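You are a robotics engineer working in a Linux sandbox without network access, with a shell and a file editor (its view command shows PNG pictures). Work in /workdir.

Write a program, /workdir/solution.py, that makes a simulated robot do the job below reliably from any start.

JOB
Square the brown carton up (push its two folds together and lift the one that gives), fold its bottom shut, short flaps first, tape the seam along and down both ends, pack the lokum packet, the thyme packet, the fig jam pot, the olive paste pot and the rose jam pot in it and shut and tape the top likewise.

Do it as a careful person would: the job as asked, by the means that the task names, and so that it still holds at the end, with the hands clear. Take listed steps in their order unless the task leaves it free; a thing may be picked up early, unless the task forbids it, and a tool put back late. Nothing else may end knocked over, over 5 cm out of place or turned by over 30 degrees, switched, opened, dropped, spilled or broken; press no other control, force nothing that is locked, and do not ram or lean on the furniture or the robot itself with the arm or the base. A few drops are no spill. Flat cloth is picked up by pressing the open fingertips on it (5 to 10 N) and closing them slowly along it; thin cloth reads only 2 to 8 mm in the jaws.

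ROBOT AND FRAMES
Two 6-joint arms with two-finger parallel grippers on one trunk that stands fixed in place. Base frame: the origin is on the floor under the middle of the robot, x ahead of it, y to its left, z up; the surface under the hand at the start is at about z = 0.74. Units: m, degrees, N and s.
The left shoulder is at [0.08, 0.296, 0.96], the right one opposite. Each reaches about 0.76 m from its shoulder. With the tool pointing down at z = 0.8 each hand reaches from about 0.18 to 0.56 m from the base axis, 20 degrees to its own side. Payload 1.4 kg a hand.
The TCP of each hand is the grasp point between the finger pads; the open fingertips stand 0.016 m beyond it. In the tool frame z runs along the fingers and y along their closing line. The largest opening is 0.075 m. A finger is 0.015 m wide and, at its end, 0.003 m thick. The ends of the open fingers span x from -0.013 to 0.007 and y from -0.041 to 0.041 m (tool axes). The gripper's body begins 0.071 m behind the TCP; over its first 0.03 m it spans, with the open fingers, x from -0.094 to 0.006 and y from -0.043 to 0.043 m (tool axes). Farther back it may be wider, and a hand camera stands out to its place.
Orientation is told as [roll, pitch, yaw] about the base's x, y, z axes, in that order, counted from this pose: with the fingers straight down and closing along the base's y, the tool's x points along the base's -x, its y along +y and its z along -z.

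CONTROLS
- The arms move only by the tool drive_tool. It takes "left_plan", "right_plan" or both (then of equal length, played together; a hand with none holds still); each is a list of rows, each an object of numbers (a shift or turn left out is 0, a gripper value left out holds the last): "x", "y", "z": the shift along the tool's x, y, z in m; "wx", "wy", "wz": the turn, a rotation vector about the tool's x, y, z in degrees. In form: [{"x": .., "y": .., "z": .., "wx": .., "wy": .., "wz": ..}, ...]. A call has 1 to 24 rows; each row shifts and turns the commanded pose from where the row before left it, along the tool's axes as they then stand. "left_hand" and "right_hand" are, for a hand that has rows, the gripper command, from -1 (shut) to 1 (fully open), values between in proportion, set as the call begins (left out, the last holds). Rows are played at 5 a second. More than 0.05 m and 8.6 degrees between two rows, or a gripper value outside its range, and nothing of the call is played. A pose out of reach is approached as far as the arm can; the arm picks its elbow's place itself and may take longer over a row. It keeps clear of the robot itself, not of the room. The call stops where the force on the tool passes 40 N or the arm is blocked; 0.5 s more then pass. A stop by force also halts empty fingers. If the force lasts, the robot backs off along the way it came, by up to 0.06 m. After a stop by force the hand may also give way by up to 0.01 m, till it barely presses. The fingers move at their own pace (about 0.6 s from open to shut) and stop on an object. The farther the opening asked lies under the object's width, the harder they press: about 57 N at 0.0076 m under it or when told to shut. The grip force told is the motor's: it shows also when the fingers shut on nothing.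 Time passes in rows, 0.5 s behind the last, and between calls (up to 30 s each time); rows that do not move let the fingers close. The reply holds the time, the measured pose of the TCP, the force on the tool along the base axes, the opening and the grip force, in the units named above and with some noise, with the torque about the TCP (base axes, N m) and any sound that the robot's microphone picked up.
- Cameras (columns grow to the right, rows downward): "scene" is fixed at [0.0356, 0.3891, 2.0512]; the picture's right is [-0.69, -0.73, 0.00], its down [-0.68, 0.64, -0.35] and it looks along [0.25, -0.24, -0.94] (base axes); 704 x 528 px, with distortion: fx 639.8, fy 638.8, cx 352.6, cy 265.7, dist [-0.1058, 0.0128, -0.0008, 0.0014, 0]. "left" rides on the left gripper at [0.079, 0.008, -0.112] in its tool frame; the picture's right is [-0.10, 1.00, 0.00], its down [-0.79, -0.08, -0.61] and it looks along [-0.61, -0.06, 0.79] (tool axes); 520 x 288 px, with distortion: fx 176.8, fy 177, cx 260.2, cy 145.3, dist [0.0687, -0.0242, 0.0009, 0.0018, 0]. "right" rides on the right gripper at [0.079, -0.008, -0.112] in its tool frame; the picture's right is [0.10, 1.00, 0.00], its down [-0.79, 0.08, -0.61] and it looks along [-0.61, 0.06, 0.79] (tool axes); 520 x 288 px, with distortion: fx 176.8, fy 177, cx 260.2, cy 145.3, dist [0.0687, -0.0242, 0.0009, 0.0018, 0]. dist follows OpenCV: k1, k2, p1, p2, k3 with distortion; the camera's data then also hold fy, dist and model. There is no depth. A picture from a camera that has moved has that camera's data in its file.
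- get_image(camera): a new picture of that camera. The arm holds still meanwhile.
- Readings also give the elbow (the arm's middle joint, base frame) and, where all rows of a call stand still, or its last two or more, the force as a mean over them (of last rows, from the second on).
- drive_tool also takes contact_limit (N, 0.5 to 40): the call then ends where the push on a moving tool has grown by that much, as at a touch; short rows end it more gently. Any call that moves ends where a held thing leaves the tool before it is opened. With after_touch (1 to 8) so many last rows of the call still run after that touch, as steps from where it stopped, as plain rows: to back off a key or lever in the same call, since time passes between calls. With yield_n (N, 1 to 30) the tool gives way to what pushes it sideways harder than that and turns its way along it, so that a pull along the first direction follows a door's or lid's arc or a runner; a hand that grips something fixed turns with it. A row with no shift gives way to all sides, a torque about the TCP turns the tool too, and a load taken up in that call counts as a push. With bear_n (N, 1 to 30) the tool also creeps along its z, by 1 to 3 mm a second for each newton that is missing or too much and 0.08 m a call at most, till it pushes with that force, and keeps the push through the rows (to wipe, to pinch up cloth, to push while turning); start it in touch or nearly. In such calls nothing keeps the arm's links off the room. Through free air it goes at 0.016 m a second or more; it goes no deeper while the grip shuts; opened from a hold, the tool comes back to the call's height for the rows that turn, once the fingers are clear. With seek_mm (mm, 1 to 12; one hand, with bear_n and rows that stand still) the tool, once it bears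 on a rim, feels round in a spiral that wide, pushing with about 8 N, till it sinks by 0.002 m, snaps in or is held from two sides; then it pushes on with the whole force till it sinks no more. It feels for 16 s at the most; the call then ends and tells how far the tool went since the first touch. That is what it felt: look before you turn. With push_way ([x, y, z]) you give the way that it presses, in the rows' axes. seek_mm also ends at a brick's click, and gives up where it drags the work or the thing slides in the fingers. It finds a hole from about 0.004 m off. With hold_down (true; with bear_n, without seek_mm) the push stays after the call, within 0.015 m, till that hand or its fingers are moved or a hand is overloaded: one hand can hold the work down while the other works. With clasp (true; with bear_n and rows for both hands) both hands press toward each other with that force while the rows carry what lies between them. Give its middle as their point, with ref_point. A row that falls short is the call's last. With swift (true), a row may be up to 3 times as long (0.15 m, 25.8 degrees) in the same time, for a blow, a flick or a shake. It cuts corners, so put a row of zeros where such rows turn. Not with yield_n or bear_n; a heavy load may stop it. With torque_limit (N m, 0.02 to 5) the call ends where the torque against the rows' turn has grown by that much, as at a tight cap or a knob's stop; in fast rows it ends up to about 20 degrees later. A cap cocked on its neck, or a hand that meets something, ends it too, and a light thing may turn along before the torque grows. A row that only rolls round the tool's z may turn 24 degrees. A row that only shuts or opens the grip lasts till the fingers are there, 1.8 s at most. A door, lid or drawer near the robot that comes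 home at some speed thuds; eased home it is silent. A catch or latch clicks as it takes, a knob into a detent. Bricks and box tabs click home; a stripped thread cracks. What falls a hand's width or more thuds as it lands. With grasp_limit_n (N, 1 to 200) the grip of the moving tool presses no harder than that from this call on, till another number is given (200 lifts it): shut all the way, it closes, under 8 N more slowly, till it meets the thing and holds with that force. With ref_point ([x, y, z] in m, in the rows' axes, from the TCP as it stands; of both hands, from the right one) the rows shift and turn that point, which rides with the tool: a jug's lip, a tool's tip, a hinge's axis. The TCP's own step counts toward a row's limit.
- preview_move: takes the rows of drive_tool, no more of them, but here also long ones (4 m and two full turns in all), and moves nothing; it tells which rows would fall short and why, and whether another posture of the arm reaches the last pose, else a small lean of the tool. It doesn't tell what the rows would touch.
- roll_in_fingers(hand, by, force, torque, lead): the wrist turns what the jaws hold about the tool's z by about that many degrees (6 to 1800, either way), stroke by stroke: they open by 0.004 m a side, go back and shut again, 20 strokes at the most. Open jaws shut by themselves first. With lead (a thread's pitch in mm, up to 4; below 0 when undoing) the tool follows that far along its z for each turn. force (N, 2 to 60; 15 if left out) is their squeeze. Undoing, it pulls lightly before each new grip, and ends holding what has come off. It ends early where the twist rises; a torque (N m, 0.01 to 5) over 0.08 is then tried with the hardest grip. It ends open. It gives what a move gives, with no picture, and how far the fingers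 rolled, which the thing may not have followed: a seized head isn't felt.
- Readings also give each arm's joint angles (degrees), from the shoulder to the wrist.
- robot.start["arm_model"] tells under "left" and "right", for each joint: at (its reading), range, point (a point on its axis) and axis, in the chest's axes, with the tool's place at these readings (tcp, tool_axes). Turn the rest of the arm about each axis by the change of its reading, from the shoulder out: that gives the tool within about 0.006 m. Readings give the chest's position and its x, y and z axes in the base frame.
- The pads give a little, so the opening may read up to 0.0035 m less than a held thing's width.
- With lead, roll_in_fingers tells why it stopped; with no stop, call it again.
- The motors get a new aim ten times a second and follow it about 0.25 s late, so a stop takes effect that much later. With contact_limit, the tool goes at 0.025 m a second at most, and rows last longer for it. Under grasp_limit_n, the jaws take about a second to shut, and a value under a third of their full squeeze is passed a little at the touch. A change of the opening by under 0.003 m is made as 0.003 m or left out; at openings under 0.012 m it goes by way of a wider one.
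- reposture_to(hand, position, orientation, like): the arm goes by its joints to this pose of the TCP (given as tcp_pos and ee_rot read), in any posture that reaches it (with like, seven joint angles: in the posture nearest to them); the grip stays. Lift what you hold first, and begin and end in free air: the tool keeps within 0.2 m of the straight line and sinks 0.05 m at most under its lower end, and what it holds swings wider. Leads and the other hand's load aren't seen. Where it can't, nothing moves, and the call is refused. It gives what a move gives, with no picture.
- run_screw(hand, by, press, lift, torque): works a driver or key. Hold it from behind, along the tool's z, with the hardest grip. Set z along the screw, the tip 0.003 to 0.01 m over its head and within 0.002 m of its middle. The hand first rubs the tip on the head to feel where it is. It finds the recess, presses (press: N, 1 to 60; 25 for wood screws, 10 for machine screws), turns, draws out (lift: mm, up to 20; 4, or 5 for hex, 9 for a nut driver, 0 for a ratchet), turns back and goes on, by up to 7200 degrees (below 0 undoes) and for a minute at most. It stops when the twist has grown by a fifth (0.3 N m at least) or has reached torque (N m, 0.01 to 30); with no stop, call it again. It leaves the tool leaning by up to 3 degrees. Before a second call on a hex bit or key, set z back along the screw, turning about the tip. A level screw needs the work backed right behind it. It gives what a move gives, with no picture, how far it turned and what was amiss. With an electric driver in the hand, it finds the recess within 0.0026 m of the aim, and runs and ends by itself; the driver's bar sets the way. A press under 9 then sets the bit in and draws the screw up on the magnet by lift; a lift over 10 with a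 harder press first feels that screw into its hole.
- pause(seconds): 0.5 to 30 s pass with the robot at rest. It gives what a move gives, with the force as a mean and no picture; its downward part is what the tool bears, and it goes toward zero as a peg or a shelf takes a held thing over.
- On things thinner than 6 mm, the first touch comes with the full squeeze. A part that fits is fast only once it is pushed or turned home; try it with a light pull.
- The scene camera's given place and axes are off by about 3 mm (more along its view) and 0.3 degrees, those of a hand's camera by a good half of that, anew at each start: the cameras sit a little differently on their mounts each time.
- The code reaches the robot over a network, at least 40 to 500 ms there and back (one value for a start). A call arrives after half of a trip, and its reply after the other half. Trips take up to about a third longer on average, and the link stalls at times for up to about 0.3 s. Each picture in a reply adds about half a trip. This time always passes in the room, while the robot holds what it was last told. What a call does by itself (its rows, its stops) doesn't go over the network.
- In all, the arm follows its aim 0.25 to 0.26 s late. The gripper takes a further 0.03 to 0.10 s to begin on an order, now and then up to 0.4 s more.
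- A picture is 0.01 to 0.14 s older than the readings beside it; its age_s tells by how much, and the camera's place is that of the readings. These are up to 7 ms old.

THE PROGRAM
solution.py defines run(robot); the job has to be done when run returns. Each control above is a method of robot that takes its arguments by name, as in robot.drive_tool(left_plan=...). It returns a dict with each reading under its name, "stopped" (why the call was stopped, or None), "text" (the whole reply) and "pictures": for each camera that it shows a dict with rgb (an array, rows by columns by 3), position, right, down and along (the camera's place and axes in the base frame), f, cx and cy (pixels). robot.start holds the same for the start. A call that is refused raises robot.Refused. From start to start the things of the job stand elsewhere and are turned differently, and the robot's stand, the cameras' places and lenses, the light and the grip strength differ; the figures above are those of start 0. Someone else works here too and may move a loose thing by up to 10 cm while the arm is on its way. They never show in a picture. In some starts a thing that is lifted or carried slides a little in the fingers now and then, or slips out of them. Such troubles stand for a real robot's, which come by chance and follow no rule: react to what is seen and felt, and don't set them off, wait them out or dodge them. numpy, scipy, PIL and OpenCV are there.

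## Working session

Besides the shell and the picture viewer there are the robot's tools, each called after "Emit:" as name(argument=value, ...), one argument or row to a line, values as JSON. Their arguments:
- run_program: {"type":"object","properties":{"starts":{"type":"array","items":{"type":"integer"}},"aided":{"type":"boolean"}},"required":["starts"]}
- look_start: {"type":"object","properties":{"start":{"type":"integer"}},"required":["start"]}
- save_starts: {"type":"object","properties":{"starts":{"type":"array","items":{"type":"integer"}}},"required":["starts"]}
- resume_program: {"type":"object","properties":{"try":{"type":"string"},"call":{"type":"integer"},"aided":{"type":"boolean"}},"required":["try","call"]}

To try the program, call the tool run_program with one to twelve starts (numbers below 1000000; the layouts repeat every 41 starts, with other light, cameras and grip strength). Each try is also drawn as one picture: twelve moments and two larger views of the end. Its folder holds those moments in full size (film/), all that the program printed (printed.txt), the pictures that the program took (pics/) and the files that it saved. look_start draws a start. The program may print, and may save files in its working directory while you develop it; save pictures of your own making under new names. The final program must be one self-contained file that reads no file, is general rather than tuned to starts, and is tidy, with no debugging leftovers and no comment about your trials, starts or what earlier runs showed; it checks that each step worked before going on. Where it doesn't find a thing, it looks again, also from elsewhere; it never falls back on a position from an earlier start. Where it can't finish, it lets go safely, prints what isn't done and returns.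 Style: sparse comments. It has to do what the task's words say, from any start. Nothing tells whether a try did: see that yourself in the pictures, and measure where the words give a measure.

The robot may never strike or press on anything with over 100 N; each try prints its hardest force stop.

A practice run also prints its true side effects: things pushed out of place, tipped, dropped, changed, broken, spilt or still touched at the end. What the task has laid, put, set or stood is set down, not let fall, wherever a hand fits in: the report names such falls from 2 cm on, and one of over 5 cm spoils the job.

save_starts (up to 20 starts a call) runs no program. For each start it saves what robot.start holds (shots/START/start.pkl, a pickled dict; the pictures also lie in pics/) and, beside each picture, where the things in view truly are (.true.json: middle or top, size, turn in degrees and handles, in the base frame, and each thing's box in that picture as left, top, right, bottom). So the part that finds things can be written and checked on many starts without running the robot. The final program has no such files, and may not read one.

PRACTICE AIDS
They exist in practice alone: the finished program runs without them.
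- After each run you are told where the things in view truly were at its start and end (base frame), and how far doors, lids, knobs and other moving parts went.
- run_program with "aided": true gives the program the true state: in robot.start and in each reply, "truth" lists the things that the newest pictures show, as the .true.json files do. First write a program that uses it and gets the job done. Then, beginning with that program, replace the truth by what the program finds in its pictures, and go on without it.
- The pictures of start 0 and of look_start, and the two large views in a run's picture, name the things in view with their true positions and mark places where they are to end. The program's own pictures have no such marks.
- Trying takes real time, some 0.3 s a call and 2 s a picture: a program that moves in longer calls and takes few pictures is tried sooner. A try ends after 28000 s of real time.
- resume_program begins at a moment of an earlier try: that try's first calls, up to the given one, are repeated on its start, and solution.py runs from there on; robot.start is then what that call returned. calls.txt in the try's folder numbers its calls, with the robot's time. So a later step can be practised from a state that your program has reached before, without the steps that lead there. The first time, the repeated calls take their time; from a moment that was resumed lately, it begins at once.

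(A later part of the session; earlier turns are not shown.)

```bash
cd /workdir && cat steps.py
```

```text
from table import *

# ---------------------------------------------------------------- the job

def finger_at(point, R, width):
    """The pose that has the end of the lower finger at the point."""
    return tip_at(point, R, V(-0.001, -np.sign(R[2, 1]) * (width / 2 + 0.002), 0.016))


def flap_push(hinge, tool, angle, force=0, gap=0, radius=0.058, along=0, way=1):
    """The fingertips on a flap, to fold it in (way 1) or out (way -1). One that leans out is first pushed level."""
    face = hinge @ Pose(ry(angle) @ V(0, 0, FLAP), ry(max(angle, 0) if way > 0 else angle))
    return Aim(tip_at(face @ V(-CARD / 2 - way * (0.0065 + gap), along, radius - FLAP), tool), way * force * face.R[:, 0])


def flap_grip(carton, along, lean, flip):
    """The tool pinching the front flap."""
    flap = carton.hinge('front') @ Pose(R=ry(carton.flaps['front'] if carton.flaps['front'] > 12 else -3))
    return flap @ tip_at(V(-CARD / 2, along, FLAP - 0.025), rx(lean) @ rz(90 * flip) @ DOWN)


def gun_at(frame, y, z, lean, tilt=0):
    """The gun with its roller over the seam, its handle leaning the way it goes."""
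    R = ry(tilt) @ -np.column_stack([V(0, sind(lean), cosd(lean)), V(0, cosd(lean), -sind(lean)), X])
    return frame @ Pose(V(0, y, z) - R @ ROLLER, R)


SIDE_GRIPS = {'left': (0.05, -45, -1), 'right': (-0.05, 40, 1)}
FLAP_GRIPS = {'left': list(product((0, 0.03), range(-60, -19, 10), [-1])), 'right': list(product((-0.04, 0, 0.04), range(-40, 41, 10), (1, -1)))}
OTHER = {'left': 'right', 'right': 'left'}
SHORT = {'left': 'near', 'right': 'far'}
# Across and along the carton, and the hand's lean.
SLOTS = {'thyme packet': (0.029, 0.054, 3), 'lokum packet': (-0.029, 0.051, 3), 'fig jam pot': (0, -0.02, 15),
         'rose jam pot': (0.03, -0.064, 30), 'olive paste pot': (-0.03, -0.064, 30)}


class Job(Tidier):
    ledge = 0.0045

    def pin(self):
        """Pins the edge of the flat carton's lower layer, which stands out a little. False if the finger missed it."""
        def at(x, z):
            point = self.carton.frame @ V(x, 0.068, z)
            slope = np.clip((point[0] - 0.188) / 0.185, 0.3, 0.53)
            return finger_at(point, self.carton.frame.R @ axes(V(slope, 0, -np.sqrt(1 - slope ** 2)), x=Y), 0.002)

        def height():
            return (self.left.pose @ finger_at(V(0, 0, 0), self.left.pose.R, 0.002).inv()).p[2] - TABLE

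        self.approach('left', [0], lambda _: [at(-0.135, 0.045)], 0, self.see)
        self.reach('left', at(-0.14, 0.015))
        self.move('left', at(-0.138, 0), Aim(at(-0.138, 0), -10 * Z), speed=0.03, wait=1)
        table = height()
        z = table + 0.005
        self.move('left', Aim(at(-0.138, 0), -Z), at(-0.136, z), at(-0.123, z), speed=0.03, wait=1)
        hs = [height() - table]
        while height() < table + self.ledge and z < table + 0.016:
            z += 0.0012
            self.move('left', at(-0.122, z), wait=1)
            hs.append(height() - table)
        self.move('left', at(-0.114, z), speed=0.03, wait=1)
        hs.append(height() - table)
        self.move('left', Aim(at(-0.114, z - 0.003), 2 * self.carton.frame.R[:, 0] - 10 * Z), speed=0.03, wait=1)
        layers = round((height() - table) / CARD)
        self.note('pin', table, *hs, height() - table)
        self.ledge -= 0.0013 * np.sign(layers - 1)
        return layers == 1

    def open_flat(self):
        """Lifts the far fold while the lower layer is pinned, and bends the walls well past square."""
        def under(y, z):
            return finger_at(frame @ V(-0.105, y, z), frame.R @ rz(np.interp(y, (-0.12, 0), (0, 15))) @ axes(Y - Z, x=-X), 0.075)

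        def lift(angle, force):
            normal = V(0, sind(angle), cosd(angle))
            return Aim(under(*(V(0, -0.03, 0.0035) + 0.123 * V(0, -cosd(angle), sind(angle)) - 0.005 * normal)[1:]), force * frame.R @ normal)

        frame = self.carton.frame
        self.travel('right', under(-0.2, 0.06), 0.075)
        if pinned := self.pin():
            frame = self.carton.frame
            self.move('right', under(-0.2, 0.06), under(-0.195, 0.014), speed=0.08)
            self.move('right', Aim(under(-0.19, 0), -Z), Aim(under(-0.158, 0), frame.R[:, 1] - 0.5 * Z), speed=0.03, wait=1)
            self.move('right', *[lift(angle, 2) for angle in (8, 17, 30)], speed=0.03)
            self.move('right', *[lift(angle, 2.5) for angle in range(45, 121, 15)], speed=0.06, wait=8)
            self.move('right', lift(100, 1), lift(80, 1), lift(60, 0), lift(40, 0), lift(40, 0).pose + frame.R @ V(-0.02, -0.05, 0.05), speed=0.07)
            self.carton = self.carton.but(angle=55, keep='front')
        pose = self.left.aim.pose
        self.move('left', pose, pose + frame.R @ V(-0.012, 0, 0.02), pose + frame.R @ V(-0.05, 0.04, 0.1), speed=0.1)
        self.see(loose=['angle'] if pinned else [])

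    def stand_up(self):
        """Hooks the upper flap of the lying carton, pinches it and stands the carton up by it."""
        def at(frame, point, pitch, width=0):
            R = ry(pitch) @ axes(V(cosd(3), sind(3), 0), y=-Z)
            return frame @ tip_at(point + 0.026 * ry(pitch)[:, 0], R, V(-0.003, width / 2, 0.016))

        def hook(pitch, raised=0, width=0.05, shift=(-0.05, 0, -0.008)):
            edge = self.carton.hinge('back') @ V(-CARD / 2, 0, FLAP)
            point = tall * X + ry(raised) @ V(-tall, 0, edge[2] - TABLE)
            return at(on_table(*edge[:2], self.carton.place[2]), point + shift, pitch, width)

        tall = WALL + 2 * FLAP
        goal = on_table(self.fold_spot[0] + 0.025, self.fold_spot[1], 0)
        pitch = self.approach('right', range(25, 44, 3), lambda pitch: [hook(pitch)], 0.05, self.see, cost=float, ample=5)
        self.reach('right', hook(pitch))
        self.move('right', hook(pitch, shift=-0.008 * Z), speed=0.06)
        self.move('right', hook(pitch, 3, 0.022, 0), hook(25, 12, 0.022, 0), speed=0.07, grip={'right': 0.022})
        self.move('right', start := hook(25, 20, 0, 0), speed=0.07, grip={'right': 0}, wait=1, grasp_limit_n=200)
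        if self.right.width < 0.001:
            raise Trouble('the flap of the lying carton is not to be taken')
        end = at(goal, tall * Z, 84)
        upright = Carton('open', [*place_of(goal), self.carton.angle, 0, 0, 0, 0])
        self.or_else = [self.carton]
        self.carton = upright.but(upright.place + (goal.p + 0.018 * X - upright.hinge('back').p) * V(1, 1, 0))
        self.move('right', *[start.toward(end, t) + (0.008 + 0.03 * sind(180 * t) + 0.012 * (t < 1)) * Z for t in (0.25, 0.5, 0.75, 1)], wait=1)
        self.move('right', Aim(end, -1.0 * Z), speed=0.04, wait=1)
        self.move('right', end + 0.002 * Z, wait=1, grip={'right': 0.012})
        self.rig.jaws('right', 0.045)
        self.move('right', end + V(-0.015, 0, 0.045), end + V(-0.04, -0.15, 0.04))
        self.see(loose=['angle'])

    def square_up(self):
        for _ in range(9):
            if self.carton.stance != 'lying':
                return
            if self.carton.angle < 40:
                self.place_flat()
                self.open_flat()
            else:
                self.park('left')
                self.stand_up()
        raise Trouble('the flat carton does not open')

    def flap_aims(self, goal, grip):
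        poses = [flap_grip(self.carton.but(place), *grip) for place in (self.carton.place, self.carton.place if goal is None else goal)]
        return [back(poses[0], 0.025) + 0.03 * Z, *poses, back(poses[1], 0.025) + 0.03 * Z]

    def take_flap(self, hand, grips, goal=None):
        """Pinches the front flap, in a way that reaches the goal too."""
        aims = partial(self.flap_aims, goal)
        for _ in range(3):
            grip = self.approach(hand, grips, aims, 0.04, self.see, cost=lambda grip: 0.1 * abs(grip[1]) + 100 * abs(grip[0]))
            self.move(hand, *aims(grip)[:2], speed=0.08)
            if self.rig.jaws(hand, 0, 40) > 0.001:
                self.move(hand, Aim(aims(grip)[1], -1.5 * Z))
                return grip
            self.leave_flap(hand)
        raise Trouble('the front flap is not to be taken')

    def leave_flap(self, hand):
        pose = self.arms[hand].aim.pose
        self.move(hand, pose)
        self.rig.jaws(hand, 0.035)
        self.move(hand, back(pose, 0.025) + 0.03 * Z, speed=0.1)

    def lead(self, hand, grip, goal):
        """Slides the carton to a place by the flap that the hand holds."""
        way = [self.carton.but(place) for place in np.linspace(self.carton.place, goal, 4)]
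        self.follow(0.09, **{hand: [Aim(flap_grip(carton, *grip), -1.5 * Z) for carton in way[1:] + way[-1:]]})
        self.carton = way[-1]

    def is_at(self, place, slack=1):
        miss = place - self.carton.place
        return np.hypot(*miss[:2]) < 0.01 * slack and abs(miss[2]) < 3 * slack

    def shift(self, goal, slack=1):
        """Slides the standing carton to a place, with as many grips as that takes."""
        def handy(choice):
            hand, aims = choice[1], partial(self.flap_aims, self.carton.place + choice[0] * miss)
            return max(self.margin(hand, aims(grip), 0.04, self.space(skip=['carton'])) for grip in FLAP_GRIPS[hand])

        for attempt in range(6):
            if self.is_at(goal, slack + 0.3 * attempt):
                return
            miss = goal - self.carton.place
            share, hand = max(product((1, 0.5, 0.25), SIDE), key=lambda choice: min(handy(choice), 10))
            stage = self.carton.place + share * miss
            self.park(OTHER[hand])
            self.lead(hand, self.take_flap(hand, FLAP_GRIPS[hand], stage), stage)
            self.leave_flap(hand)
            self.see('scene', hand)
        raise Trouble('the carton does not get to its place')

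    def fold_short(self, hand):
        """Pushes a short flap in with both open fingers, which squares the walls too, and creases it."""
        def push(angle, force=0, gap=0):
            hinge = square.hinge(wall)
            lean, spin = np.interp(angle, (0, 120, 150), ((45, 34, 27), (32, 25, 24))[hand == 'right']), (3, 8)[hand == 'right']
            tool = turn(SIDE[hand] * spin * hinge.R @ ry(angle)[:, 0]) @ hinge.R @ leaning(0, lean)
            radius, along = np.interp(angle, (0, 90), (0.051, 0.058)), -SIDE[hand] * np.interp(angle, (30, 75), (0.012, 0.002))
            return flap_push(hinge, tool, angle, force, gap, radius, along)

        wall = SHORT[hand]
        for _ in range(3):
            square, start = self.carton.but(angle=90, keep='front'), np.clip(self.carton.flaps[wall] - 15, 0, 40)
            gap = 0.025 + 0.1 * max(0, cosd(self.carton.angle) / sind(self.carton.angle)) * (hand == 'right')
            self.travel(hand, push(start, 0, gap), 0.075)
            self.move(hand, push(start, 0, gap - 0.02), push(start, 2), *[push(angle, 4.5) for angle in (15, 30, 45) if angle > start], speed=0.06)
            self.move(hand, *[push(angle, 4.5) for angle in range(60, 121, 15)], speed=0.06, grip={hand: 0.05})
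            self.sweep({hand: push}, (130, 138, 144, 144), lambda _: 5, 7.5)
            self.note('crease', wall)
            self.robot.pause(seconds=15)
            self.move(hand, *map(push, (120, 100, 80)), push(50, 0, 0.02), push(50, 0, 0.02).pose + 0.03 * SIDE[hand] * square.frame.R[:, 1] + 0.04 * Z, speed=0.1)
            self.carton = square.but(**{wall: 88})
            self.see(loose=['angle', wall])
            if self.carton.flaps[wall] > 70:
                return
        raise Trouble(f'the {wall} short flap does not stay folded')

    def bend_long(self, wall, most, lean, dwell):
        """Folds a long flap by its corner, pressing down so that the carton stays, and lets the crease set."""
        def at(angle, force=0, out=0):
            flap = self.carton.hinge(wall) @ Pose(R=ry(angle))
            return Aim(back(flap @ tip_at(V(-CARD / 2, 0.076 * side, 0.053), rx(-lean * side) @ rz(-90 * side) @ DOWN), out), -force * Z)

        side, rest = 1 if wall == 'front' else -1, 0.56 * most
        for _ in range(4):
            self.approach('left', [0], lambda _: [at(self.carton.flaps[wall], out=0.045)], 0.035, lambda: self.see('scene', 'left'))
            angle = self.carton.flaps[wall]
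            self.move('left', at(angle, out=0.045), at(angle), speed=0.07, wait=1)
            if self.rig.jaws('left', 0, 200) > 0.001:
                self.move('left', at(angle, 7), *[at(step, 7) for step in range(most % 13, most + 1, 13) if step > angle], speed=0.06, spin=25)
                self.note('crease', wall)
                self.robot.pause(seconds=dwell)
                self.move('left', at((most + rest) / 2, 4), at(angle := rest))
            self.rig.jaws('left', 0.03)
            self.move('left', at(angle, out=0.05), speed=0.08)
            self.carton = self.carton.but(**{wall: 0.92 * angle})
            self.see('scene', 'left', loose=[wall])
            if self.carton.flaps[wall] > rest - 12:
                return
        raise Trouble(f'the {wall} long flap does not bend')

    def fold_back_flap(self):
        """The right hand holds both short flaps down till the back flap lies on them."""
        def push(angle, force=0, gap=0):
            tool = self.carton.frame.R @ leaning(-145, 55) @ rz(-70)
            return flap_push(self.carton.hinge('back'), tool, angle, force, gap, np.interp(angle, (25, 88), (0.062, 0.049)), -0.005)

        def hold(up, force=0, aside=0):
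            return Aim(self.carton.frame @ tip_at(V(-0.043 - 0.1 * max(up, 0), -aside, self.carton.rim + up), leaning(0, 14)), -force * Z)

        self.approach('right', [0], lambda _: [hold(0.085, aside=0.008)], 0.075, lambda: self.see('scene', 'right'))
        self.reach('right', hold(0.04, aside=0.008).pose, speed=0.08)
        self.move('right', hold(0.012, 1), hold(-0.009, 3.5), speed=0.05)
        self.carton = self.carton.but(far=96, near=96)
        if self.carton.flaps['back'] < 18:
            self.bend_long('back', 52, 63, 1)
        start = self.carton.flaps['back']
        self.approach('left', [0], lambda _: [push(start - 2, 0, 0.02)], 0, lambda: self.see('scene', 'left'))
        self.move('left', push(start - 2, 0, 0.02), push(start), speed=0.05)
        angles = [angle for angle in (36, 50, 65, 78, 88, 88) if angle > start]
        if self.sweep({'left': push}, angles, lambda angle: np.interp(angle, (25, 55, 90), (0, 4, 6.5)), 10, {'right': hold(-0.009, 3.5)}):
            self.move('left', push(89, 10))
        self.note('crease', 'back')
        self.move('right', hold(0), hold(0.085), speed=0.1)
        self.carton = self.carton.but(back=89, far=90, near=90)
        self.park('right')
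        self.robot.pause(seconds=6)
        self.move('left', push(75), push(50), push(35), push(30, 0, 0.03), speed=0.08)
        self.carton = self.carton.but(back=52)
        self.see('scene', 'left', loose=['back'])

    def press_back_flap(self):
        """Keeps the short flaps, which lie under the back flap, out of the front flap's way."""
< truncated lines 267-441 >
...ble('the tape does not lie right')

    def nudge(self, goal):
        """Brings the shut carton to a place by pushes on its walls, off their middle to turn it."""
        def contact(wall, offset):
            return rz(wall) @ V(-CARD, 0, 0) + rz(wall) @ V(-1, offset, 0) * V(WIDE, LONG, 0) / 2

        def change(wall, offset, length):
            lever = np.cross(Z, contact(wall, offset)) / 0.085
            slide = length * np.linalg.solve(np.eye(3) + np.outer(lever, lever), rz(wall)[:, 0])
            return self.carton.frame.R @ slide + np.degrees(lever @ slide / 0.085) * Z

        def aims(wall, offset, length, option):
            spot = self.carton.frame @ Pose(contact(wall, offset) + (self.carton.rim - 0.018) * Z, rz(wall))
            return [spot @ tip_at(V(x, 0, z), tool(*option)) for x, z in ((-0.022, 0.045), (-0.022, 0), (length - 0.005, 0))]

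        def tool(azimuth, lean, roll):
            return leaning(azimuth, lean) @ rz(roll)

        def hands(wall, offset, length):
            return [hand for hand in SIDE if self.choose(hand, options, partial(aims, wall, offset, length), 0, space, ample=1)]

        edge, space = Space([(Pose((0.1, 0, -0.08)), V(0.1, 0.2, 0.1))]), self.space(skip=['carton'])
        options = [option for option in product((0, -40, 40, -75, 75), (10, 25, 40), range(0, 360, 45))
                   if edge.clearance(placed(tip_at(-0.005 * X, tool(*option)), hand_balls(0))).min() > -0.008]
        pushes = list(product(range(0, 360, 90), (0, -0.4, 0.4, -0.8, 0.8), (0.008, 0.016, 0.028, 0.045)))
        for attempt in range(12):
            if self.is_at(goal, 1.1 + 0.1 * attempt):
                return
            changes = np.array([change(*push) for push in pushes])
            left = (goal - self.carton.place - changes) / V(0.01, 0.01, 2.5)
            then = np.linalg.norm(left[:, None] - changes / V(0.01, 0.01, 2.5), axis=2).min(1)
            ranked = [pushes[k] for k in np.argsort(np.minimum(np.linalg.norm(left, axis=1), then + 0.6) + 0.2 * np.linalg.norm(left, axis=1))]
            push, hand = next(((push, hand) for push in ranked[:30] for hand in hands(*push)), (None, None))
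            if push is None:
                break
            self.park(OTHER[hand])
            way = aims(*push, self.approach(hand, options, partial(aims, *push), 0, lambda: self.see('scene', hand), cost=lambda option: 0.1 * abs(option[0])))
            self.reach(hand, way[1])
            self.move(hand, Aim(way[2], 0.6 * unit(way[2].p - way[1].p)), speed=0.04, wait=1)
            self.move(hand, *[pose + way[2].p - way[1].p - 0.02 * unit(way[2].p - way[1].p) for pose in way[1::-1]], speed=0.08)
            self.carton = self.carton.but(self.carton.place + change(*push))
            self.note('nudge', hand, push, self.carton.place.round(3))
            self.see('scene', hand)
        raise Trouble('the carton does not get to its place')

    def tip_over(self, force, askew):
        """Lifts the carton between two fingertips beside its centre of weight, so that it swings a quarter turn. They grip only when nearly level."""
        def pivot(hand, option, y, z, gap=0, force=0):
            side, point = SIDE[hand], V(0, 0, 0.016)
            pose = tip_at(V(side * (WIDE / 2 + CARD + gap), y, z), leaning(90 + 90 * side + option[0], 78) @ rz(option[1]), point)
            return Aim(self.carton.frame @ pose, -side * force * self.carton.frame.R[:, 0], point)

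        def aims(hand, option, stages=1):
            return [pivot(hand, option, *at) for y, z, top in grips[:stages] for at in ((y, z, 0.025), (y, z), (y - 0.02, top), (y - 0.02, 0.103, 0.025))]

        def both(*way, **options):
            self.rig.move(**{hand: [pivot(hand, chosen[hand], *at) for at in way] for hand in SIDE}, **options)
            self.note('tips', way[-1])

        def space():
            return self.space(skip=['carton'], more=[(self.carton.frame @ Pose((0, 0, 0.15)), V(WIDE / 2 - 0.002, LONG / 2 + 0.05, 0.16))])

        first = self.carton.stance == 'open'
        grips = [(0.04, 0.115, 0.2), (0.07, 0.1035, 0.172)] if first else [(0.057, 0.1035, 0.172)]
        (y, z, top), chosen, options = grips[0], {}, list(product((0, 5, 10, 15, 20), (0, -15, 15)))
        square = [option for option in options if option[0] <= askew]
        if first and not all(self.choose(hand, square, partial(aims, hand, stages=2), 0, space()) for hand in SIDE):
            self.nudge(self.turn_spot)
            self.park('left')
            self.park('right')
        for hand in SIDE:
            chosen[hand] = self.approach(hand, options, partial(aims, hand), 0, lambda: self.see('scene', hand), space=space(),
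                                         cost=lambda option: 0.25 * abs(option[0] - 5) + 0.1 * abs(option[1]), ample=10)
        self.note('chosen', chosen)
        for hand in SIDE:
            self.reach(hand, pivot(hand, chosen[hand], y, z, 0.012).pose)
        both((y, z, 0.002), (y, z, 0, force), speed=0.04, wait=1)
        both((y - 0.01, z + 0.04, 0, force), (y - 0.02, top, 0, force), speed=0.06, wait=10)
        both((y - 0.02, top - 0.05, 0, force), (y - 0.02, 0.103, 0, force), speed=0.05)
        both((y - 0.02, 0.103), (y - 0.02, 0.106, 0.025), speed=0.05)
        ends = (('tipped', 0.013), ('open', -0.02), ('sealed', 0.06)) if first else (('sealed', 0.037), ('tipped', -0.02))
        self.carton, *self.or_else = [Carton(stance, [*place_of(self.carton.frame @ Pose(along * Y))[:2], self.carton.place[2],
                                                      *((93, 0, 0, 0, 0) if stance == 'sealed' else (87, 90, 90, 90, 90))]) for stance, along in ends]
        self.see()

    def turn_over(self):
        for attempt, force in enumerate((5, 5, 4, 6, 3.5, 5)):
            if self.carton.stance != 'sealed':
                self.tip_over(force, 5 if attempt else 15)
        if self.carton.stance != 'sealed':
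            raise Trouble('the carton does not turn over')

    def splay(self):
        """Bends the short flaps outward, to make room for the hand."""
        def push(hand, angle, force=0, gap=0):
            azimuth, leans = ((-90, (8, 0)), (-30, (np.interp(self.pack_spot[0], (0.37, 0.395), (12, 18)), 25)))[hand == 'right']
            tool = self.carton.frame.R @ leaning(azimuth, np.interp(-angle, (0, 70), leans))
            return flap_push(self.carton.hinge(SHORT[hand]), tool, angle, force, gap, 0.056, way=-1)

        for hand in SIDE:
            self.approach(hand, [0], lambda _: [push(hand, 0, 0, 0.012).pose + 0.04 * Z], 0, lambda: self.see('scene', hand))
        self.rig.move(**{hand: [push(hand, 0, 0, 0.012).pose + 0.04 * Z, push(hand, 0, 0, 0.012), push(hand, 0)] for hand in SIDE}, speed=0.07)
        self.sweep({hand: partial(push, hand) for hand in SIDE}, range(-10, -71, -15), lambda angle: np.interp(-angle, (0, 20, 70), (0, 3, 4)), 7)
        self.robot.pause(seconds=6)
        self.rig.move(**{hand: [push(hand, -55), push(hand, -25), push(hand, -25).pose + 0.04 * Z] for hand in SIDE}, speed=0.1)
        self.carton = self.carton.but(near=-39, far=-39)
        self.see(loose=['near', 'far'])

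    def pack_good(self, name):
        _, half, is_round = GOODS[name]
        across, along, lean = SLOTS[name]
        along -= 0.018 * (not is_round)

        def pick(option):
            pose = good_grip(name, self.places[name], *option)
            return [back(pose, 0.06), pose, pose + 0.06 * Z]

        def put(x, y, z, lean):
            return self.carton.frame @ tip_at(V(x, y, z + 2 * half[2] - 0.011), ry(-400 * x) @ leaning(-90, lean), HOLD)

        def options(skip):
            return dict(hand='left', options=good_grips(name, self.places[name]), aims=pick, width=2 * half[1] + 0.024,
                        space=self.space('left', (*skip, 'tray')), cost=lambda option: 0.3 * abs(option[1] - lean))

        if self.choose(**options(GOODS)) is None and name in self.on_tray():
            self.find_goods(self.places['tray'], self.on_tray())
            self.clear_tray()
        option = self.approach(look=lambda: self.locate(name, 'left'), **options([name] if self.choose(**options([name])) else GOODS))
        self.reach('left', pick(option)[0])
        self.move('left', pick(option)[1], speed=0.07, wait=1)
        if not 0.026 < self.rig.jaws('left', 0, 12) < 0.052:
            raise Trouble(f'the {name} is not to be taken')
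        self.lift('left', name, np.array([[*HOLD + 0.012 * Z, 0.035]]), 0.06)
        self.travel('left', put(0, -0.03, 0.195, 25))
        self.see('scene', 'left')
        if not self.is_at(self.pack_spot, 3.5):
            raise Trouble('the carton is not in its place for packing')
        way = [put(0, -0.03, 0.195, 25), put(0, np.clip(along, -0.04, 0), 0.12, max(lean, 15)), put(0.8 * across, along, 0.062, lean)]
        self.move('left', *way, speed=0.08)
        self.reach('left', way[-1], 0.003)
        self.move('left', put(across, along, 0.02, lean), Aim(put(across, along, 0.013, lean), -Z), speed=0.05, wait=1)
        self.note('put', name)
        if (self.left.tip - self.left.aim.pose @ TIP)[2] > 0.016:
            raise Trouble(f'the {name} does not get to the floor of the carton')
        self.unload('left')
        self.rig.jaws('left', self.left.width + 0.012)
        self.move('left', *way[::-1], speed=0.12)
        self.note('left', name)

    def pack(self):
        self.shift(self.pack_spot)
        if max(self.carton.flaps['near'], self.carton.flaps['far']) > -22:
            self.splay()
        self.park('right')
        for name in SLOTS:
            if name in self.places:
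                self.pack_good(name)

    def fold_top_shorts(self):
        def push(hand, angle, force=0, gap=0):
            lean = np.interp(angle, (-20, 40, 100, 145), (0, 38, 38, 30))
            tool = leaning(-90, lean) if hand == 'left' else ry(-np.interp(self.pack_spot[0], (0.37, 0.395), (12, 23))) @ rx(lean) @ leaning(55, 0)
            return flap_push(self.carton.hinge(SHORT[hand]), self.carton.frame.R @ tool, angle if hand == 'left' else min(angle, 122), force, gap, 0.053)

        start = min(self.carton.flaps['near'], self.carton.flaps['far'])
        for hand in SIDE:
            self.approach(hand, [0], lambda _: [push(hand, start, 0, 0.018)], 0, lambda: self.see('scene', hand))
        self.rig.move(**{hand: [push(hand, start, 0, 0.018), push(hand, start)] for hand in SIDE}, speed=0.06)
        self.sweep({hand: partial(push, hand) for hand in SIDE}, [*np.arange(start + 12, 135, 18), 142, 150],
                   lambda angle: np.interp(angle - start, (0, 20, 130), (0, 3, 4.5)), 7)
        self.robot.pause(seconds=12)
        self.rig.move(**{hand: [*(push(hand, angle) for angle in (130, 110, 90)), push(hand, 60, 0, 0.01),
                                push(hand, 60, 0, 0.01).pose + 0.04 * Z + 0.02 * SIDE[hand] * self.carton.frame.R[:, 1]] for hand in SIDE}, speed=0.1)
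        self.carton = self.carton.but(near=90, far=72)
        self.see(loose=['near', 'far'])
        if min(self.carton.flaps['near'], self.carton.flaps['far']) < 55:
            raise Trouble('the short flaps do not stay folded')

    def put_back(self):
        self.slide_gun(self.homes['tape gun'])
        if 'tray' in self.homes:
            home = Space([(on_table(*self.homes['tray']), BULK['tray'])])
            for shift in np.arange(0, 0.3, 0.02):
                goal = self.carton.place - shift * Y
                if home.clearance(box_balls(on_table(*goal), V(WIDE / 2, LONG / 2, 0.001), 0.012)).min() > 0.015:
                    break
            if shift:
                self.park('left')
                self.drag(goal, self.carton.rim + CARD, [0.025 * self.carton.frame.R[1, :2]], (WIDE / 2, LONG / 2))
            self.park('right')
            self.slide_tray(self.homes['tray'])
        for hand in SIDE:
            self.park(hand)

    def let_go(self):
        """Eases off, puts down what the hands carry and takes them clear."""
        for hand, arm in self.arms.items():
            if hand in self.taken and not (arm.grips and arm.width > 0.5 * arm.carries):
                name, place, _ = self.taken[hand]
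                self.places[name] = V(*(place + arm.tip)[:2] / 2, place[2])
                self.lost[self.unload(hand)] = hand, 0.15 + np.hypot(*(place - arm.tip)[:2]) / 2
            arm.rebase()
            self.move(hand, arm.aim.pose, wait=1)
            if hand in self.taken:
                continue
            if arm.grips:
                self.rig.jaws(hand, arm.width + 0.022)
            self.move(hand, back(arm.aim.pose, 0.04) + 0.04 * Z, speed=0.08)
        for hand in sorted(SIDE, key=self.taken.__contains__):
            if hand in self.taken:
                self.put_down(hand)
            self.park(hand)

    def recover(self):
        self.let_go()
        if 'unknown' not in self.things:
            guesses = [self.carton, *self.or_else]
            loose = () if min(self.carton.flaps.values()) > 85 else ('angle', *WALLS)
            self.watch('left', np.array([pose.p for pose, _ in self.carton.plates()]), 0.36)
            self.carton = self.seek('carton', 'left', lambda views: find_carton(views, guesses, loose), self.carton.place)
            self.or_else = []
            for name, (hand, radius) in list(self.lost.items()):
                self.watch(hand, ring(V(*self.places[name][:2], TABLE), 0.7 * radius, 0.03), 0.35)
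                self.locate(name, hand, radius=radius)
                del self.lost[name]
            self.park('left')

    def do(self, step):
        """Does a step; after a mishap it lets go, looks at how things stand and goes on from there."""
        for attempt in range(4):
            try:
                if attempt:
                    self.recover()
                return step()
            except (Trouble, self.robot.Refused) as trouble:
                self.note('trouble', trouble)
                why = trouble
        raise Trouble(why)

    def note(self, *words):
        pass


def run(robot):
    job = Job(robot)
    steps = [(job.look_round, 'finding the things'), (job.clear_tray, 'making room'), (job.square_up, 'squaring the carton up'),
             (job.fold_bottom_shorts, 'the short bottom flaps'), (job.fold_longs, 'the long bottom flaps'), (job.tape, 'taping the bottom'),
             (job.turn_over, 'turning the carton over'), (job.pack, 'packing'), (job.fold_top_shorts, 'the short top flaps'),
             (job.fold_longs, 'the long top flaps'), (job.tape, 'taping the top'), (job.put_back, 'putting the tape gun and the tray back')]
    for done, (step, _) in enumerate(steps):
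        try:
            job.do(step)
        except Trouble as trouble:
            with suppress(Trouble, robot.Refused):
                job.let_go()
            print(f'Stopped: {trouble}. Not done: ' + ', '.join(what for _, what in steps[done:]) + '.')
            return
    print('The carton is packed and taped.')
```

```bash
cd /workdir && sed -n 262,445p steps.py
```

```text
        self.carton = self.carton.but(back=52)
        self.see('scene', 'left', loose=['back'])

    def press_back_flap(self):
        """Keeps the short flaps, which lie under the back flap, out of the front flap's way."""
        def press(angle, force=0, up=0):
            point = V(0.028, -0.04, self.carton.rim + CARD + 0.042 * cosd(angle) / sind(angle) + up)
            return Aim(self.carton.frame @ tip_at(point, leaning(10, 17)), -force * Z)

        self.approach('right', [0], lambda _: [press(50, up=0.03)], 0, lambda: self.see('scene', 'right'))
        self.reach('right', press(50, up=0.008).pose)
        self.move('right', press(60, 1), press(75, 3), press(88, 6), speed=0.05)
        self.carton = self.carton.but(back=88, far=90, near=90)

    def fold_bottom_shorts(self):
        """One hand holds the carton by its front flap while the other folds."""
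        if self.carton.flaps['far'] < 60:
            goal = self.carton.place + self.fold_spot - self.carton.but(angle=90, keep='front').place
            self.shift(goal, 10)
            self.lead('left', self.take_flap('left', [SIDE_GRIPS['left']]), goal)
            self.see()
            self.fold_short('right')
        if self.carton.flaps['near'] < 60:
            self.take_flap('right', [SIDE_GRIPS['right']])
            self.leave_flap('left')
            self.fold_short('left')
            self.leave_flap('right')

    def fold_longs(self):
        self.shift(self.tape_spots[self.carton.stance])
        for _ in range(3):
            if self.carton.flaps['back'] < 42:
                self.park('left')
                self.fold_back_flap()
        if self.carton.flaps['back'] < 42:
            raise Trouble('the back long flap does not stay folded')
        if self.carton.stance == 'sealed' or self.carton.flaps['front'] > 15:
            self.press_back_flap()
            self.bend_long('front', 82, 43, 12)
            self.move('right', pose := self.right.aim.pose, pose + 0.07 * Z, speed=0.1)
            self.carton = self.carton.but(back=53)
        else:
            self.bend_long('front', 82, 43, 12)

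    def take_gun(self):
        """Turns the lying gun so that the hand can take it the way that it tapes, and lifts it."""
        def aims(_):
            pose = lying_gun(self.places['tape gun']) @ TAPING_GRIP
            return [pose + 0.07 * Z, pose]

        def handy(place):
            poses = [lying_gun(place) @ grip + z * Z for grip in (TAPING_GRIP, gun_grip(-0.08, 25, -1)) for z in (0, 0.07)]
            return min(map(self.right.room, poses)) > 12

        for _ in range(3):
            if min(map(self.right.room, aims(0))) < 5:
                goal = next(filter(handy, self.spots('tape gun', range(-30, 91, 10))), None)
                if goal is None:
                    raise Trouble('there is no room to turn the tape gun')
                self.slide_gun(goal)
            self.travel('right', aims(0)[0], 0.06)
            self.locate('tape gun', 'right')
            if min(map(self.right.room, aims(0))) < 5 or aims(0)[0].gap(self.right.aim.pose)[0] > 0.02:
                continue
            self.reach('right', aims(0)[0])
            self.reach('right', aims(0)[1], speed=0.08)
            if 0.018 < self.rig.jaws('right', 0, 200) < 0.027:
                self.right.load = (4.5, TAPING_GRIP.inv() @ V(0.02, -0.005, 0))
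                return self.lift('right', 'tape gun', placed(TAPING_GRIP.inv(), GUN_BALLS), 0.1)
            self.rig.jaws('right', 0.06)
            self.move('right', aims(0)[0])
        raise Trouble('the tape gun is not to be taken')

    def hold_flaps(self):
        """Presses both long flaps down with the open left hand."""
        def press(angle, force):
            point = V(0, 0.05, self.carton.rim + CARD + 0.031 * cosd(angle) / sind(angle))
            return Aim(self.carton.frame @ tip_at(point, leaning(-90, 35)), -force * Z)

        self.approach('left', [0], lambda _: [press(45, 0).pose + 0.03 * Z], 0.075, lambda: self.see('scene', 'left'))
        self.move('left', press(45, 0), press(55, 2), press(70, 8), press(88, 14), speed=0.06, wait=1)
        loose, self.carton = self.carton, self.carton.but(front=89, back=89, near=90, far=90)
        self.see('scene', 'left')
        self.or_else = [loose]

    def run_tape(self):
        """Up the far wall, along the seam and down the near wall, where the blade cuts."""
        def roll(y, z, lean, ahead=0, down=0, tilt=0):
            return Aim(gun_at(frame, y, z, lean, tilt) @ TAPING_GRIP, frame.R @ V(0, ahead, -down), TAPING_GRIP.inv() @ ROLLER)

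        def roller():
            return frame.inv() @ self.right.pose @ TAPING_GRIP.inv() @ ROLLER

        def hold(force, up=0, out=0):
            return Aim(frame @ tip_at(V(out, -0.025, top + up), leaning(-150, 52)), force * frame.R @ V(0, 0.2, -1))

        frame, top = self.carton.frame, self.carton.rim + CARD
        level = top + 0.007
        self.travel('right', roll(-0.14, level + 0.02, -5))
        self.move('right', roll(-0.14, level + 0.02, -5), roll(-0.14, level - 0.07, -8), speed=0.08)
        self.move('right', roll(-0.118, level - 0.07, -8), roll(-0.118, level - 0.07, -8, 5), speed=0.04, wait=1)
        wall = roller()[1]
        self.note('gun wall', level - top, wall)
        self.follow(right=[roll(wall, level - depth, -6, 5) for depth in (0.06, 0.042, 0.03, 0.025)])
        wall = roller()[1]
        self.move('right', roll(wall, level - 0.025, -6), speed=0.04)
        for _ in range(3):
            self.move('right', roll(wall - 0.004, level - 0.02, -5), roll(wall - 0.002, level + 0.004, -5), speed=0.04)
            for _ in range(4):
                self.follow(drag=1, right=[roll(wall + 0.023, level + 0.004, -5)])
                if roller()[1] > wall + 0.02:
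                    break
            self.follow(drag=2, right=[roll(wall + 0.028, level, -5, 0, 5.5)])
            if roller()[2] > level - 0.008:
                break
        else:
            raise Trouble('the roller does not get over the edge')
        self.follow(drag=2, right=[roll(wall + 0.042, level, 5, 0, 6), roll(wall + 0.06, level + 0.002, 15, 0, 6)])
        self.note('gun top')
        pose = self.left.aim.pose
        self.move('left', pose, pose + frame.R @ V(0, 0.02, 0.022))
        self.move('left', frame @ tip_at(V(0.12, 0.07, top + 0.06), leaning(-120, 55)), grip={'left': 0})
        for y, lean in ((-0.02, 28), (0.02, 42), (0.055, 55), (0.08, 62)):
            self.follow(0.05, 1.5, right=[roll(y, roller()[2], lean, 0, 6)])
        self.move('left', hold(0, 0.04, 0.06), hold(0, 0.025, 0.015), hold(0, 0.008))
        self.move('left', hold(0), hold(14), speed=0.05)
        self.note('gun end')
        level = roller()[2]
        for y in np.arange(0.086, 0.14, 0.008):
            self.follow(drag=1.5, right=[roll(y, level, 65, 0, 4.8)])
            if roller()[2] < level - 0.012:
                break
        y, tilt = wall + 0.232, np.interp(frame.p[0], (0.39, 0.42), (7, 4))
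        for depth in np.arange(0.024, 0.06, 0.006):
            self.follow(drag=2.5, right=[roll(y + 0.005, level - depth, 66, tilt=tilt)])
            if roller()[2] < level - 0.025:
                break
        self.follow(drag=1.5, right=[roll(y, level - 0.03, 66, -2.5, tilt=tilt), roll(y, level - 0.032, 66, -5.5, tilt=tilt)])
        y = roller()[1]
        self.follow(drag=2.5, right=[roll(y, level - depth, 71 - 180 * depth, -6, tilt=tilt + 60 * depth) for depth in (0.042, 0.054, 0.066)])
        self.note('gun down')
        self.follow(right=[roll(roller()[1], level - 0.066, lean, -4, tilt=tilt + 4) for lean in (48, 33)])
        y = roller()[1]
        self.move('left', hold(9))
        self.move('right', roll(y, level - 0.06, 50, -2, tilt=tilt + 1), roll(y + 0.006, level - 0.055, 55, tilt=tilt), speed=0.05)
        self.move('left', hold(0), hold(0, 0.025, 0.015), hold(0, 0.04, 0.05))
        self.park('left')
        self.move('right', roll(y + 0.02, level - 0.04, 47, tilt=tilt), roll(y + 0.028, level + 0.02, 42), speed=0.08)

    def check_tape(self):
        """Whether the tape lies along the seam and down both ends. It shows badly in glare, so there are several looks."""
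        for part, hand in (('top', 'left'), ('near', 'left'), ('far', 'right')):
            patches = tape_patches(self.carton, part)
            points = np.vstack([patch @ (0.035 * CORNERS * V(1, 0.4, 0)) for patch in patches])
            seen, before = [[tape_contrast(view, patch) for patch in patches] for view in self.views('scene')], []
            while np.max(seen, 0).min() < 0.08 and len(before) < 3:
                self.watch(hand, points, 0.26, before, patches[0].R[:, 2])
                seen += [[tape_contrast(view, patch) for patch in patches] for view in self.views(hand)]
                before.append(self.camera_place(hand))
            self.note('tape', part, np.round(seen, 2).tolist())
            if ((np.max(seen, 0) < 0.08) & ((np.array(seen) >= 0).sum(0) > 1)).any():
                return False
        return True

    def tape(self):
        spot = self.tape_spots[self.carton.stance]
        if self.carton.flaps['front'] < 75:
            self.shift(spot, 2.3)
        elif not self.is_at(spot, 3):
            self.nudge(spot)
        self.take_gun()
        self.hold_flaps()
        if not self.is_at(spot, 4):
            raise Trouble('the carton is not in its place for taping')
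        self.carton = self.carton.but(front=90, back=90)
        self.run_tape()
        self.put_down('right')
        self.see()
        if self.carton.flaps['front'] < 80 or not self.check_tape():
            raise Trouble('the tape does not lie right')

    def nudge(self, goal):
        """Brings the shut carton to a place by pushes on its walls, off their middle to turn it."""
        def contact(wall, offset):
```

```bash
cd /workdir && cat core.py
```

```text
import re
from contextlib import suppress
from functools import lru_cache, partial
from itertools import product

import numpy as np
import cv2
from scipy import ndimage as ndi
from scipy.optimize import minimize
from scipy.spatial.transform import Rotation

X, Y, Z = np.eye(3)
TABLE = 0.74
SIDE = {'left': 1, 'right': -1}


class Trouble(Exception):
    pass


class Slipped(Trouble):
    pass


def V(*a):
    return np.array(a, float)


def unit(v):
    return np.asarray(v, float) / np.linalg.norm(v)


def sind(a):
    return np.sin(np.radians(a))


def cosd(a):
    return np.cos(np.radians(a))


def wrap(a, period=360):
    return (a + period / 2) % period - period / 2


def heading(v):
    return np.degrees(np.arctan2(v[1], v[0]))


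def turn(v):
    return cv2.Rodrigues(np.radians(np.asarray(v, float)))[0]


def turn_of(R):
    return Rotation.from_matrix(R).as_rotvec(degrees=True)


def rx(a):
    c, s = cosd(a), sind(a)
    return np.array([[1, 0, 0], [0, c, -s], [0, s, c]])


def ry(a):
    c, s = cosd(a), sind(a)
    return np.array([[c, 0, s], [0, 1, 0], [-s, 0, c]])


def rz(a):
    c, s = cosd(a), sind(a)
    return np.array([[c, -s, 0], [s, c, 0], [0, 0, 1]])


def axes(z, x=None, y=None):
    z = unit(z)
    if y is None:
        y = np.cross(z, x)
    y = unit(y - z * np.dot(y, z))
    return np.column_stack([np.cross(y, z), y, z])


class Pose:
    def __init__(self, p=(0, 0, 0), R=np.eye(3)):
        self.p, self.R = np.array(p, float), np.array(R, float)

    def __matmul__(self, other):
        if isinstance(other, Pose):
            return Pose(self.p + self.R @ other.p, self.R @ other.R)
        return np.asarray(other, float) @ self.R.T + self.p

    def __add__(self, shift):
        return Pose(self.p + shift, self.R)

    def __sub__(self, shift):
        return Pose(self.p - shift, self.R)

    @property
    def yaw(self):
        return heading(self.R[:, 0])

    def inv(self):
        return Pose(-self.R.T @ self.p, self.R.T)

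    def toward(self, other, t):
        return Pose(self.p + t * (other.p - self.p), self.R @ turn(t * turn_of(self.R.T @ other.R)))

    def gap(self, other):
        return np.linalg.norm(self.p - other.p), np.linalg.norm(turn_of(self.R.T @ other.R))


# ---------------------------------------------------------------- arms

DOWN = np.diag([-1.0, 1.0, -1.0])
TIP = V(-0.003, 0, 0.016)
WRIST_TO_TCP = V(0.044, 0, 0.1664)
UPPER, FORE = 0.264, V(0.245, 0, 0.06)
LOW, HIGH = V(-148, -88, 2, -88, 2, -118), V(173, 118, 175, 88, 178, 118)
STIFFNESS = V(80, 80, 80, 10, 10, 10)
FRICTION = V(0.35, 0.6, 0.45, 0.42, 0.5, 0.42)
WEIGHTS = V(14.4, 9.6, 4.6, 3.9, 7.8)
FLEX, PLAY, LAG = V(0, 0.045, 0.01, 0.27, 0.25, 0.27), V(0, 0, 0, 0.17, 0.13, 0.1), V(0.15, 0.05, 0, 0, 0.05, 0.04)
# Joint offsets, the base's tilt and shift, and the camera's turn and shift on its mount.
ARM_SPREAD = V(0.7, 1, 1, 4, 2, 2, 0.5, 0.5, 0.012, 0.008, 0.008, 0.17, 0.17, 0.17, 0.002, 0.002, 0.002)


def leaning(azimuth, lean):
    """The tool pointing down and, by the lean, toward the azimuth, with the camera underneath."""
    return rz(azimuth) @ ry(-lean) @ DOWN


def tip_at(p, R, tip=TIP):
    return Pose(p - R @ tip, R)


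def chain(hand, q):
    """The tool's pose, and each joint's point and axis."""
    s = SIDE[hand]
    A = rz(-s * q[0])
    base = V(0.06, 0.3 * s, 0.96)
    shoulder = base + 0.02 * A[:, 0]
    elbow = shoulder + A @ ry(q[1]) @ V(0, 0, UPPER)
    knuckle = elbow + A @ ry(q[1] + q[2] - 90) @ FORE
    B = A @ ry(q[1] + q[2] + q[3] - 180)
    wrist = knuckle - 0.074 * B[:, 2]
    R = B @ rx(s * (q[4] - 90)) @ rz(s * q[5]) @ DOWN
    points = np.array([base, shoulder, elbow, knuckle, wrist, wrist])
    spins = np.array([-s * Z, A[:, 1], A[:, 1], A[:, 1], s * B[:, 0], -s * R[:, 2]])
    return Pose(wrist + R @ WRIST_TO_TCP, R), points, spins


def forward(hand, q):
    return chain(hand, q)[0]


def solve(hand, pose):
    """The joint angles for a pose, and the degrees left to the nearest limit."""
    s = SIDE[hand]
    w = pose.p - pose.R @ WRIST_TO_TCP - V(0.06, 0.3 * s, 0.96)
    swing = heading(w)
    M = rz(-swing) @ pose.R @ DOWN
    pitch = np.degrees(np.arctan2(M[0, 2], M[2, 2]))
    lean = -np.degrees(np.arcsin(np.clip(M[1, 2], -1, 1)))
    roll = np.degrees(np.arctan2(M[1, 0], M[1, 1]))
    r = np.hypot(w[0], w[1]) - 0.02 + 0.074 * sind(pitch)
    h = w[2] + 0.074 * cosd(pitch)
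    d, fore = np.hypot(r, h), np.linalg.norm(FORE)

    def corner(a, b, c):
        return np.degrees(np.arccos(np.clip((a * a + b * b - c * c) / (2 * a * b), -1, 1)))

    elbow = 180 - corner(UPPER, fore, d) + heading(FORE[[0, 2]])
    shoulder = np.degrees(np.arctan2(r, h)) - corner(UPPER, d, fore)
    q = V(-s * swing, shoulder, elbow, wrap(pitch + 180 - shoulder - elbow), 90 + s * lean, s * roll)
    return q, min((q - LOW).min(), (HIGH - q).min(), (0.509 - d) * 500)


def torques(hand, q, force, at=TIP):
    pose, points, spins = chain(hand, q)
    return np.cross(spins, pose @ at - points) @ force


def own_weight(hand, q):
    pose, points, spins = chain(hand, q)
    centres = np.vstack([(points[1:4] + points[2:5]) / 2, points[4], pose @ V(-0.04, 0, -0.09)])
    levers = centres[:, None] - points
    return WEIGHTS @ (np.tri(5, 6, 1) * (spins[:, 1] * levers[..., 0] - spins[:, 0] * levers[..., 1]))


class Aim:
    """A true pose of the tool, with the force that its point `at` is to exert."""

    def __init__(self, pose, force=(0, 0, 0), at=TIP):
        self.pose, self.force, self.at = pose, np.array(force, float), at


class Arm:
    astray, carries = False, 0

    def __init__(self, hand):
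        self.hand = hand
        self.errors = np.zeros(len(ARM_SPREAD))
        self.foot = V(0.06, 0.3 * SIDE[hand], 0.96)
        self.base = Pose()
        self.q = self.load = None
        self.lag = np.zeros(6)
        self.aim = Aim(Pose())

    def calibrate(self, errors):
        self.errors = errors
        self.base = Pose(self.foot + errors[8:11], turn([*errors[6:8], 0])) @ Pose(-self.foot)

    def read(self, reply):
        rot = Rotation.from_euler('xyz', reply[self.hand + '_ee_rot'], degrees=True).as_matrix()
        self.said = Pose(reply[self.hand + '_tcp_pos'], rot @ DOWN)
        q = np.delete(np.array(reply[self.hand + '_joint angles'], float), 2)
        if self.q is not None:
            self.lag = np.clip(self.lag + q - self.q, -LAG, LAG)
        self.q = q
        self.width = reply[self.hand + '_gripper_width']
        self.felt = np.array(reply[self.hand + '_ft_force'])
        self.grips = self.width > 0.001 and reply[self.hand + '_grip_force'] > 3

    def solve(self, pose):
        return solve(self.hand, self.base.inv() @ pose)[0]

    def forward(self, q):
        return self.base @ forward(self.hand, q)

    def effort(self, q, aim):
        """The joints' torques for the aim's force and for what the hand holds."""
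        torque = torques(self.hand, q, aim.force, aim.at)
        return torque + torques(self.hand, q, self.load[0] * Z, self.load[1]) if self.load else torque

    def give(self, q, effort):
        """How far the links stand off the motors under load."""
        torque = own_weight(self.hand, q) - effort
        return FLEX * torque + PLAY * np.tanh(torque / 0.1)

    @property
    def joints(self):
        return self.q + self.errors[:6] - self.lag + self.give(self.q, self.effort(self.q, self.aim))

    @property
    def pose(self):
        return self.forward(self.joints)

    @property
    def tip(self):
        return self.pose @ TIP

    def rebase(self):
        """Takes the present pose as the aim."""
        self.aim = Aim(Pose())
        self.aim = Aim(self.pose)
        self.wanted = self.q.copy()

    def restart(self):
        self.rebase()
        self.sent, self.astray = self.said, False
        self.drag, self.trim = np.zeros((2, 6))

    def lack(self, along=1):
        """The force that the hand still lacks to be at its aim."""
        pose, points, spins = chain(self.hand, self.joints)
        J = np.cross(spins, pose @ self.aim.at - points)
        miss = self.aim.pose @ self.aim.at - self.pose @ self.aim.at
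        return np.linalg.solve(J.T @ (J / STIFFNESS[:, None]) + 3e-4 * np.eye(3), miss * along)

    def command(self, aim, wanted, drag):
        """The motors' pose for an aim: offsets, friction and give are allowed for."""
        true = self.solve(aim.pose)
        effort = self.effort(true, aim)
        q = true - self.errors[:6] - self.give(true, effort)
        drag = np.clip(drag + 2 * (q - wanted), -FRICTION, FRICTION)
        motors = np.clip(q + drag + self.trim + np.degrees(effort / STIFFNESS), LOW + 0.5, HIGH - 0.5)
        motors[2] = max(motors[2], 31)
        return forward(self.hand, motors), q, drag

    def room(self, pose):
        """Degrees left to the nearest limit."""
        q, room = solve(self.hand, self.base.inv() @ pose)
        q = q - self.errors[:6]
        return min(room + 3, (q - LOW).min(), (HIGH - q).min(), (q[2] - 31) / 2)


def row(a, b):
    step = a.inv() @ b
    return dict(zip(('x', 'y', 'z', 'wx', 'wy', 'wz'), map(float, np.r_[step.p, turn_of(step.R)])))


class Rig:
    def __init__(self, robot):
        self.robot = robot
        self.arms = {hand: Arm(hand) for hand in SIDE}
        self.left, self.right = self.arms['left'], self.arms['right']
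        self.take(robot.start)
        for arm in self.arms.values():
            arm.restart()

    def take(self, reply):
        self.reply = reply
        for arm in self.arms.values():
            arm.read(reply)

    def between(self, hand, a, b, t, joints):
        if joints:
            arm = self.arms[hand]
            pose = arm.forward((1 - t) * arm.solve(a.pose) + t * arm.solve(b.pose))
        else:
            pose = a.pose.toward(b.pose, t)
        return Aim(pose, a.force + t * (b.force - a.force), b.at if b.force.any() else a.at)

    def move(self, left=None, right=None, speed=0.15, spin=35, joints=False, wait=0, grip=None, **options):
        """Takes the hands through their aims, both in step. False if the robot stopped short."""
        ways = {hand: [a if isinstance(a, Aim) else Aim(a) for a in (way if isinstance(way, list) else [way])]
                for hand, way in (('left', left), ('right', right)) if way is not None}
        state = {hand: (self.arms[hand].aim, self.arms[hand].sent, self.arms[hand].wanted, self.arms[hand].drag)
                 for hand in ways}
        steps = []
        for k in range(len(next(iter(ways.values())))):
            count = 1
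            for hand, way in ways.items():
                shift, angle = state[hand][0].pose.gap(way[k].pose)
                push = np.linalg.norm(state[hand][0].force - way[k].force)
                count = max(count, int(np.ceil(max(5 * shift / speed, 5 * angle / spin, push / 3) - 1e-6)))
            for _ in range(12):
                now, part = state, []
                for i in range(1, count + 1):
                    new = {}
                    for hand, way in ways.items():
                        aim = self.between(hand, state[hand][0], way[k], i / count, joints)
                        new[hand] = (aim,) + self.arms[hand].command(aim, *now[hand][2:])
                    part.append(({hand: row(now[hand][1], new[hand][1]) for hand in ways}, new))
                    worst = max(max(now[hand][1].gap(new[hand][1]) / V(0.048, 8.4)) for hand in ways)
                    now = new
                    if worst > 1:
                        break
                else:
                    break
                count = int(count * 1.3) + 1
            else:
                raise Trouble('the arm has no way there')
            steps += part
            state = now
        steps += [({hand: {'x': 0.0} for hand in ways}, state)] * wait
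        size = int(np.ceil(len(steps) / np.ceil(len(steps) / 24)))
        for first in range(0, len(steps), size):
            part = steps[first:first + size]
            call = {hand + '_plan': [rows[hand] for rows, _ in part] for hand in ways}
            call.update({hand + '_hand': float(np.clip(width / 0.0375 - 1, -1, 1)) for hand, width in (grip or {}).items()})
            self.take(self.robot.drive_tool(**call, **options))
            if self.reply['stopped']:
                for hand in ways:
                    self.arms[hand].restart()
                if 'left the tool' in self.reply['stopped']:
                    raise Slipped('what the hand held has slipped out')
                return False
            short = re.findall(r'(left|right) hand out of reach\D*(\d+).*?short by ([\d.]+) m and ([\d.]+)', self.reply['text'])
            for hand in ways:
                arm = self.arms[hand]
                for _, played in part[:int(short[0][1])] if short else part:
                    before = arm.sent
                    arm.aim, arm.sent, arm.wanted, arm.drag = played[hand]
                for name, _, shift, angle in short:
                    if name == hand:
                        length, turned = arm.sent.gap(before)
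                        arm.sent = arm.sent.toward(before, min(1, (float(shift) + 0.003 * float(angle)) / (length + 0.003 * turned + 1e-9)))
                        arm.astray = True
            if any(self.arms[hand].width < 0.5 * self.arms[hand].carries for hand in ways):
                raise Slipped('what the hand held has slipped out')
            if short:
                return False
        return True

    def anchor(self, hand):
        """In free air: makes the motors' aim known again after a row fell short."""
        arm = self.arms[hand]
        pose = arm.said
        rot = Rotation.from_matrix(pose.R @ DOWN).as_euler('xyz', degrees=True)
        try:
            self.take(self.robot.reposture_to(hand=hand, position=pose.p.tolist(), orientation=rot.tolist(),
                                              like=np.insert(arm.q, 2, 0).tolist()))
        except self.robot.Refused:
            return
        arm.restart()
        arm.sent = pose

    def jaws(self, hand, width, force=None):
        options = {} if force is None else {'grasp_limit_n': force}
        self.move(**{hand: self.arms[hand].aim}, wait=3 if force is None else 6, grip={hand: width}, **options)
        return self.arms[hand].width

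    def settle(self, *hands):
        """In free air: takes out what is left of the joints' error."""
        for hand in hands:
            arm = self.arms[hand]
            error = arm.wanted - arm.q
            far = np.abs(error) > 0.15
            same = np.sign(error) == np.sign(arm.drag)
            arm.trim = np.clip(arm.trim + np.where(far & same, error, 0.5 * error * far), -1.5, 1.5)
            arm.drag = np.where(far, np.sign(error) * FRICTION, arm.drag)
        self.move(**{hand: self.arms[hand].aim for hand in hands}, wait=1)
```

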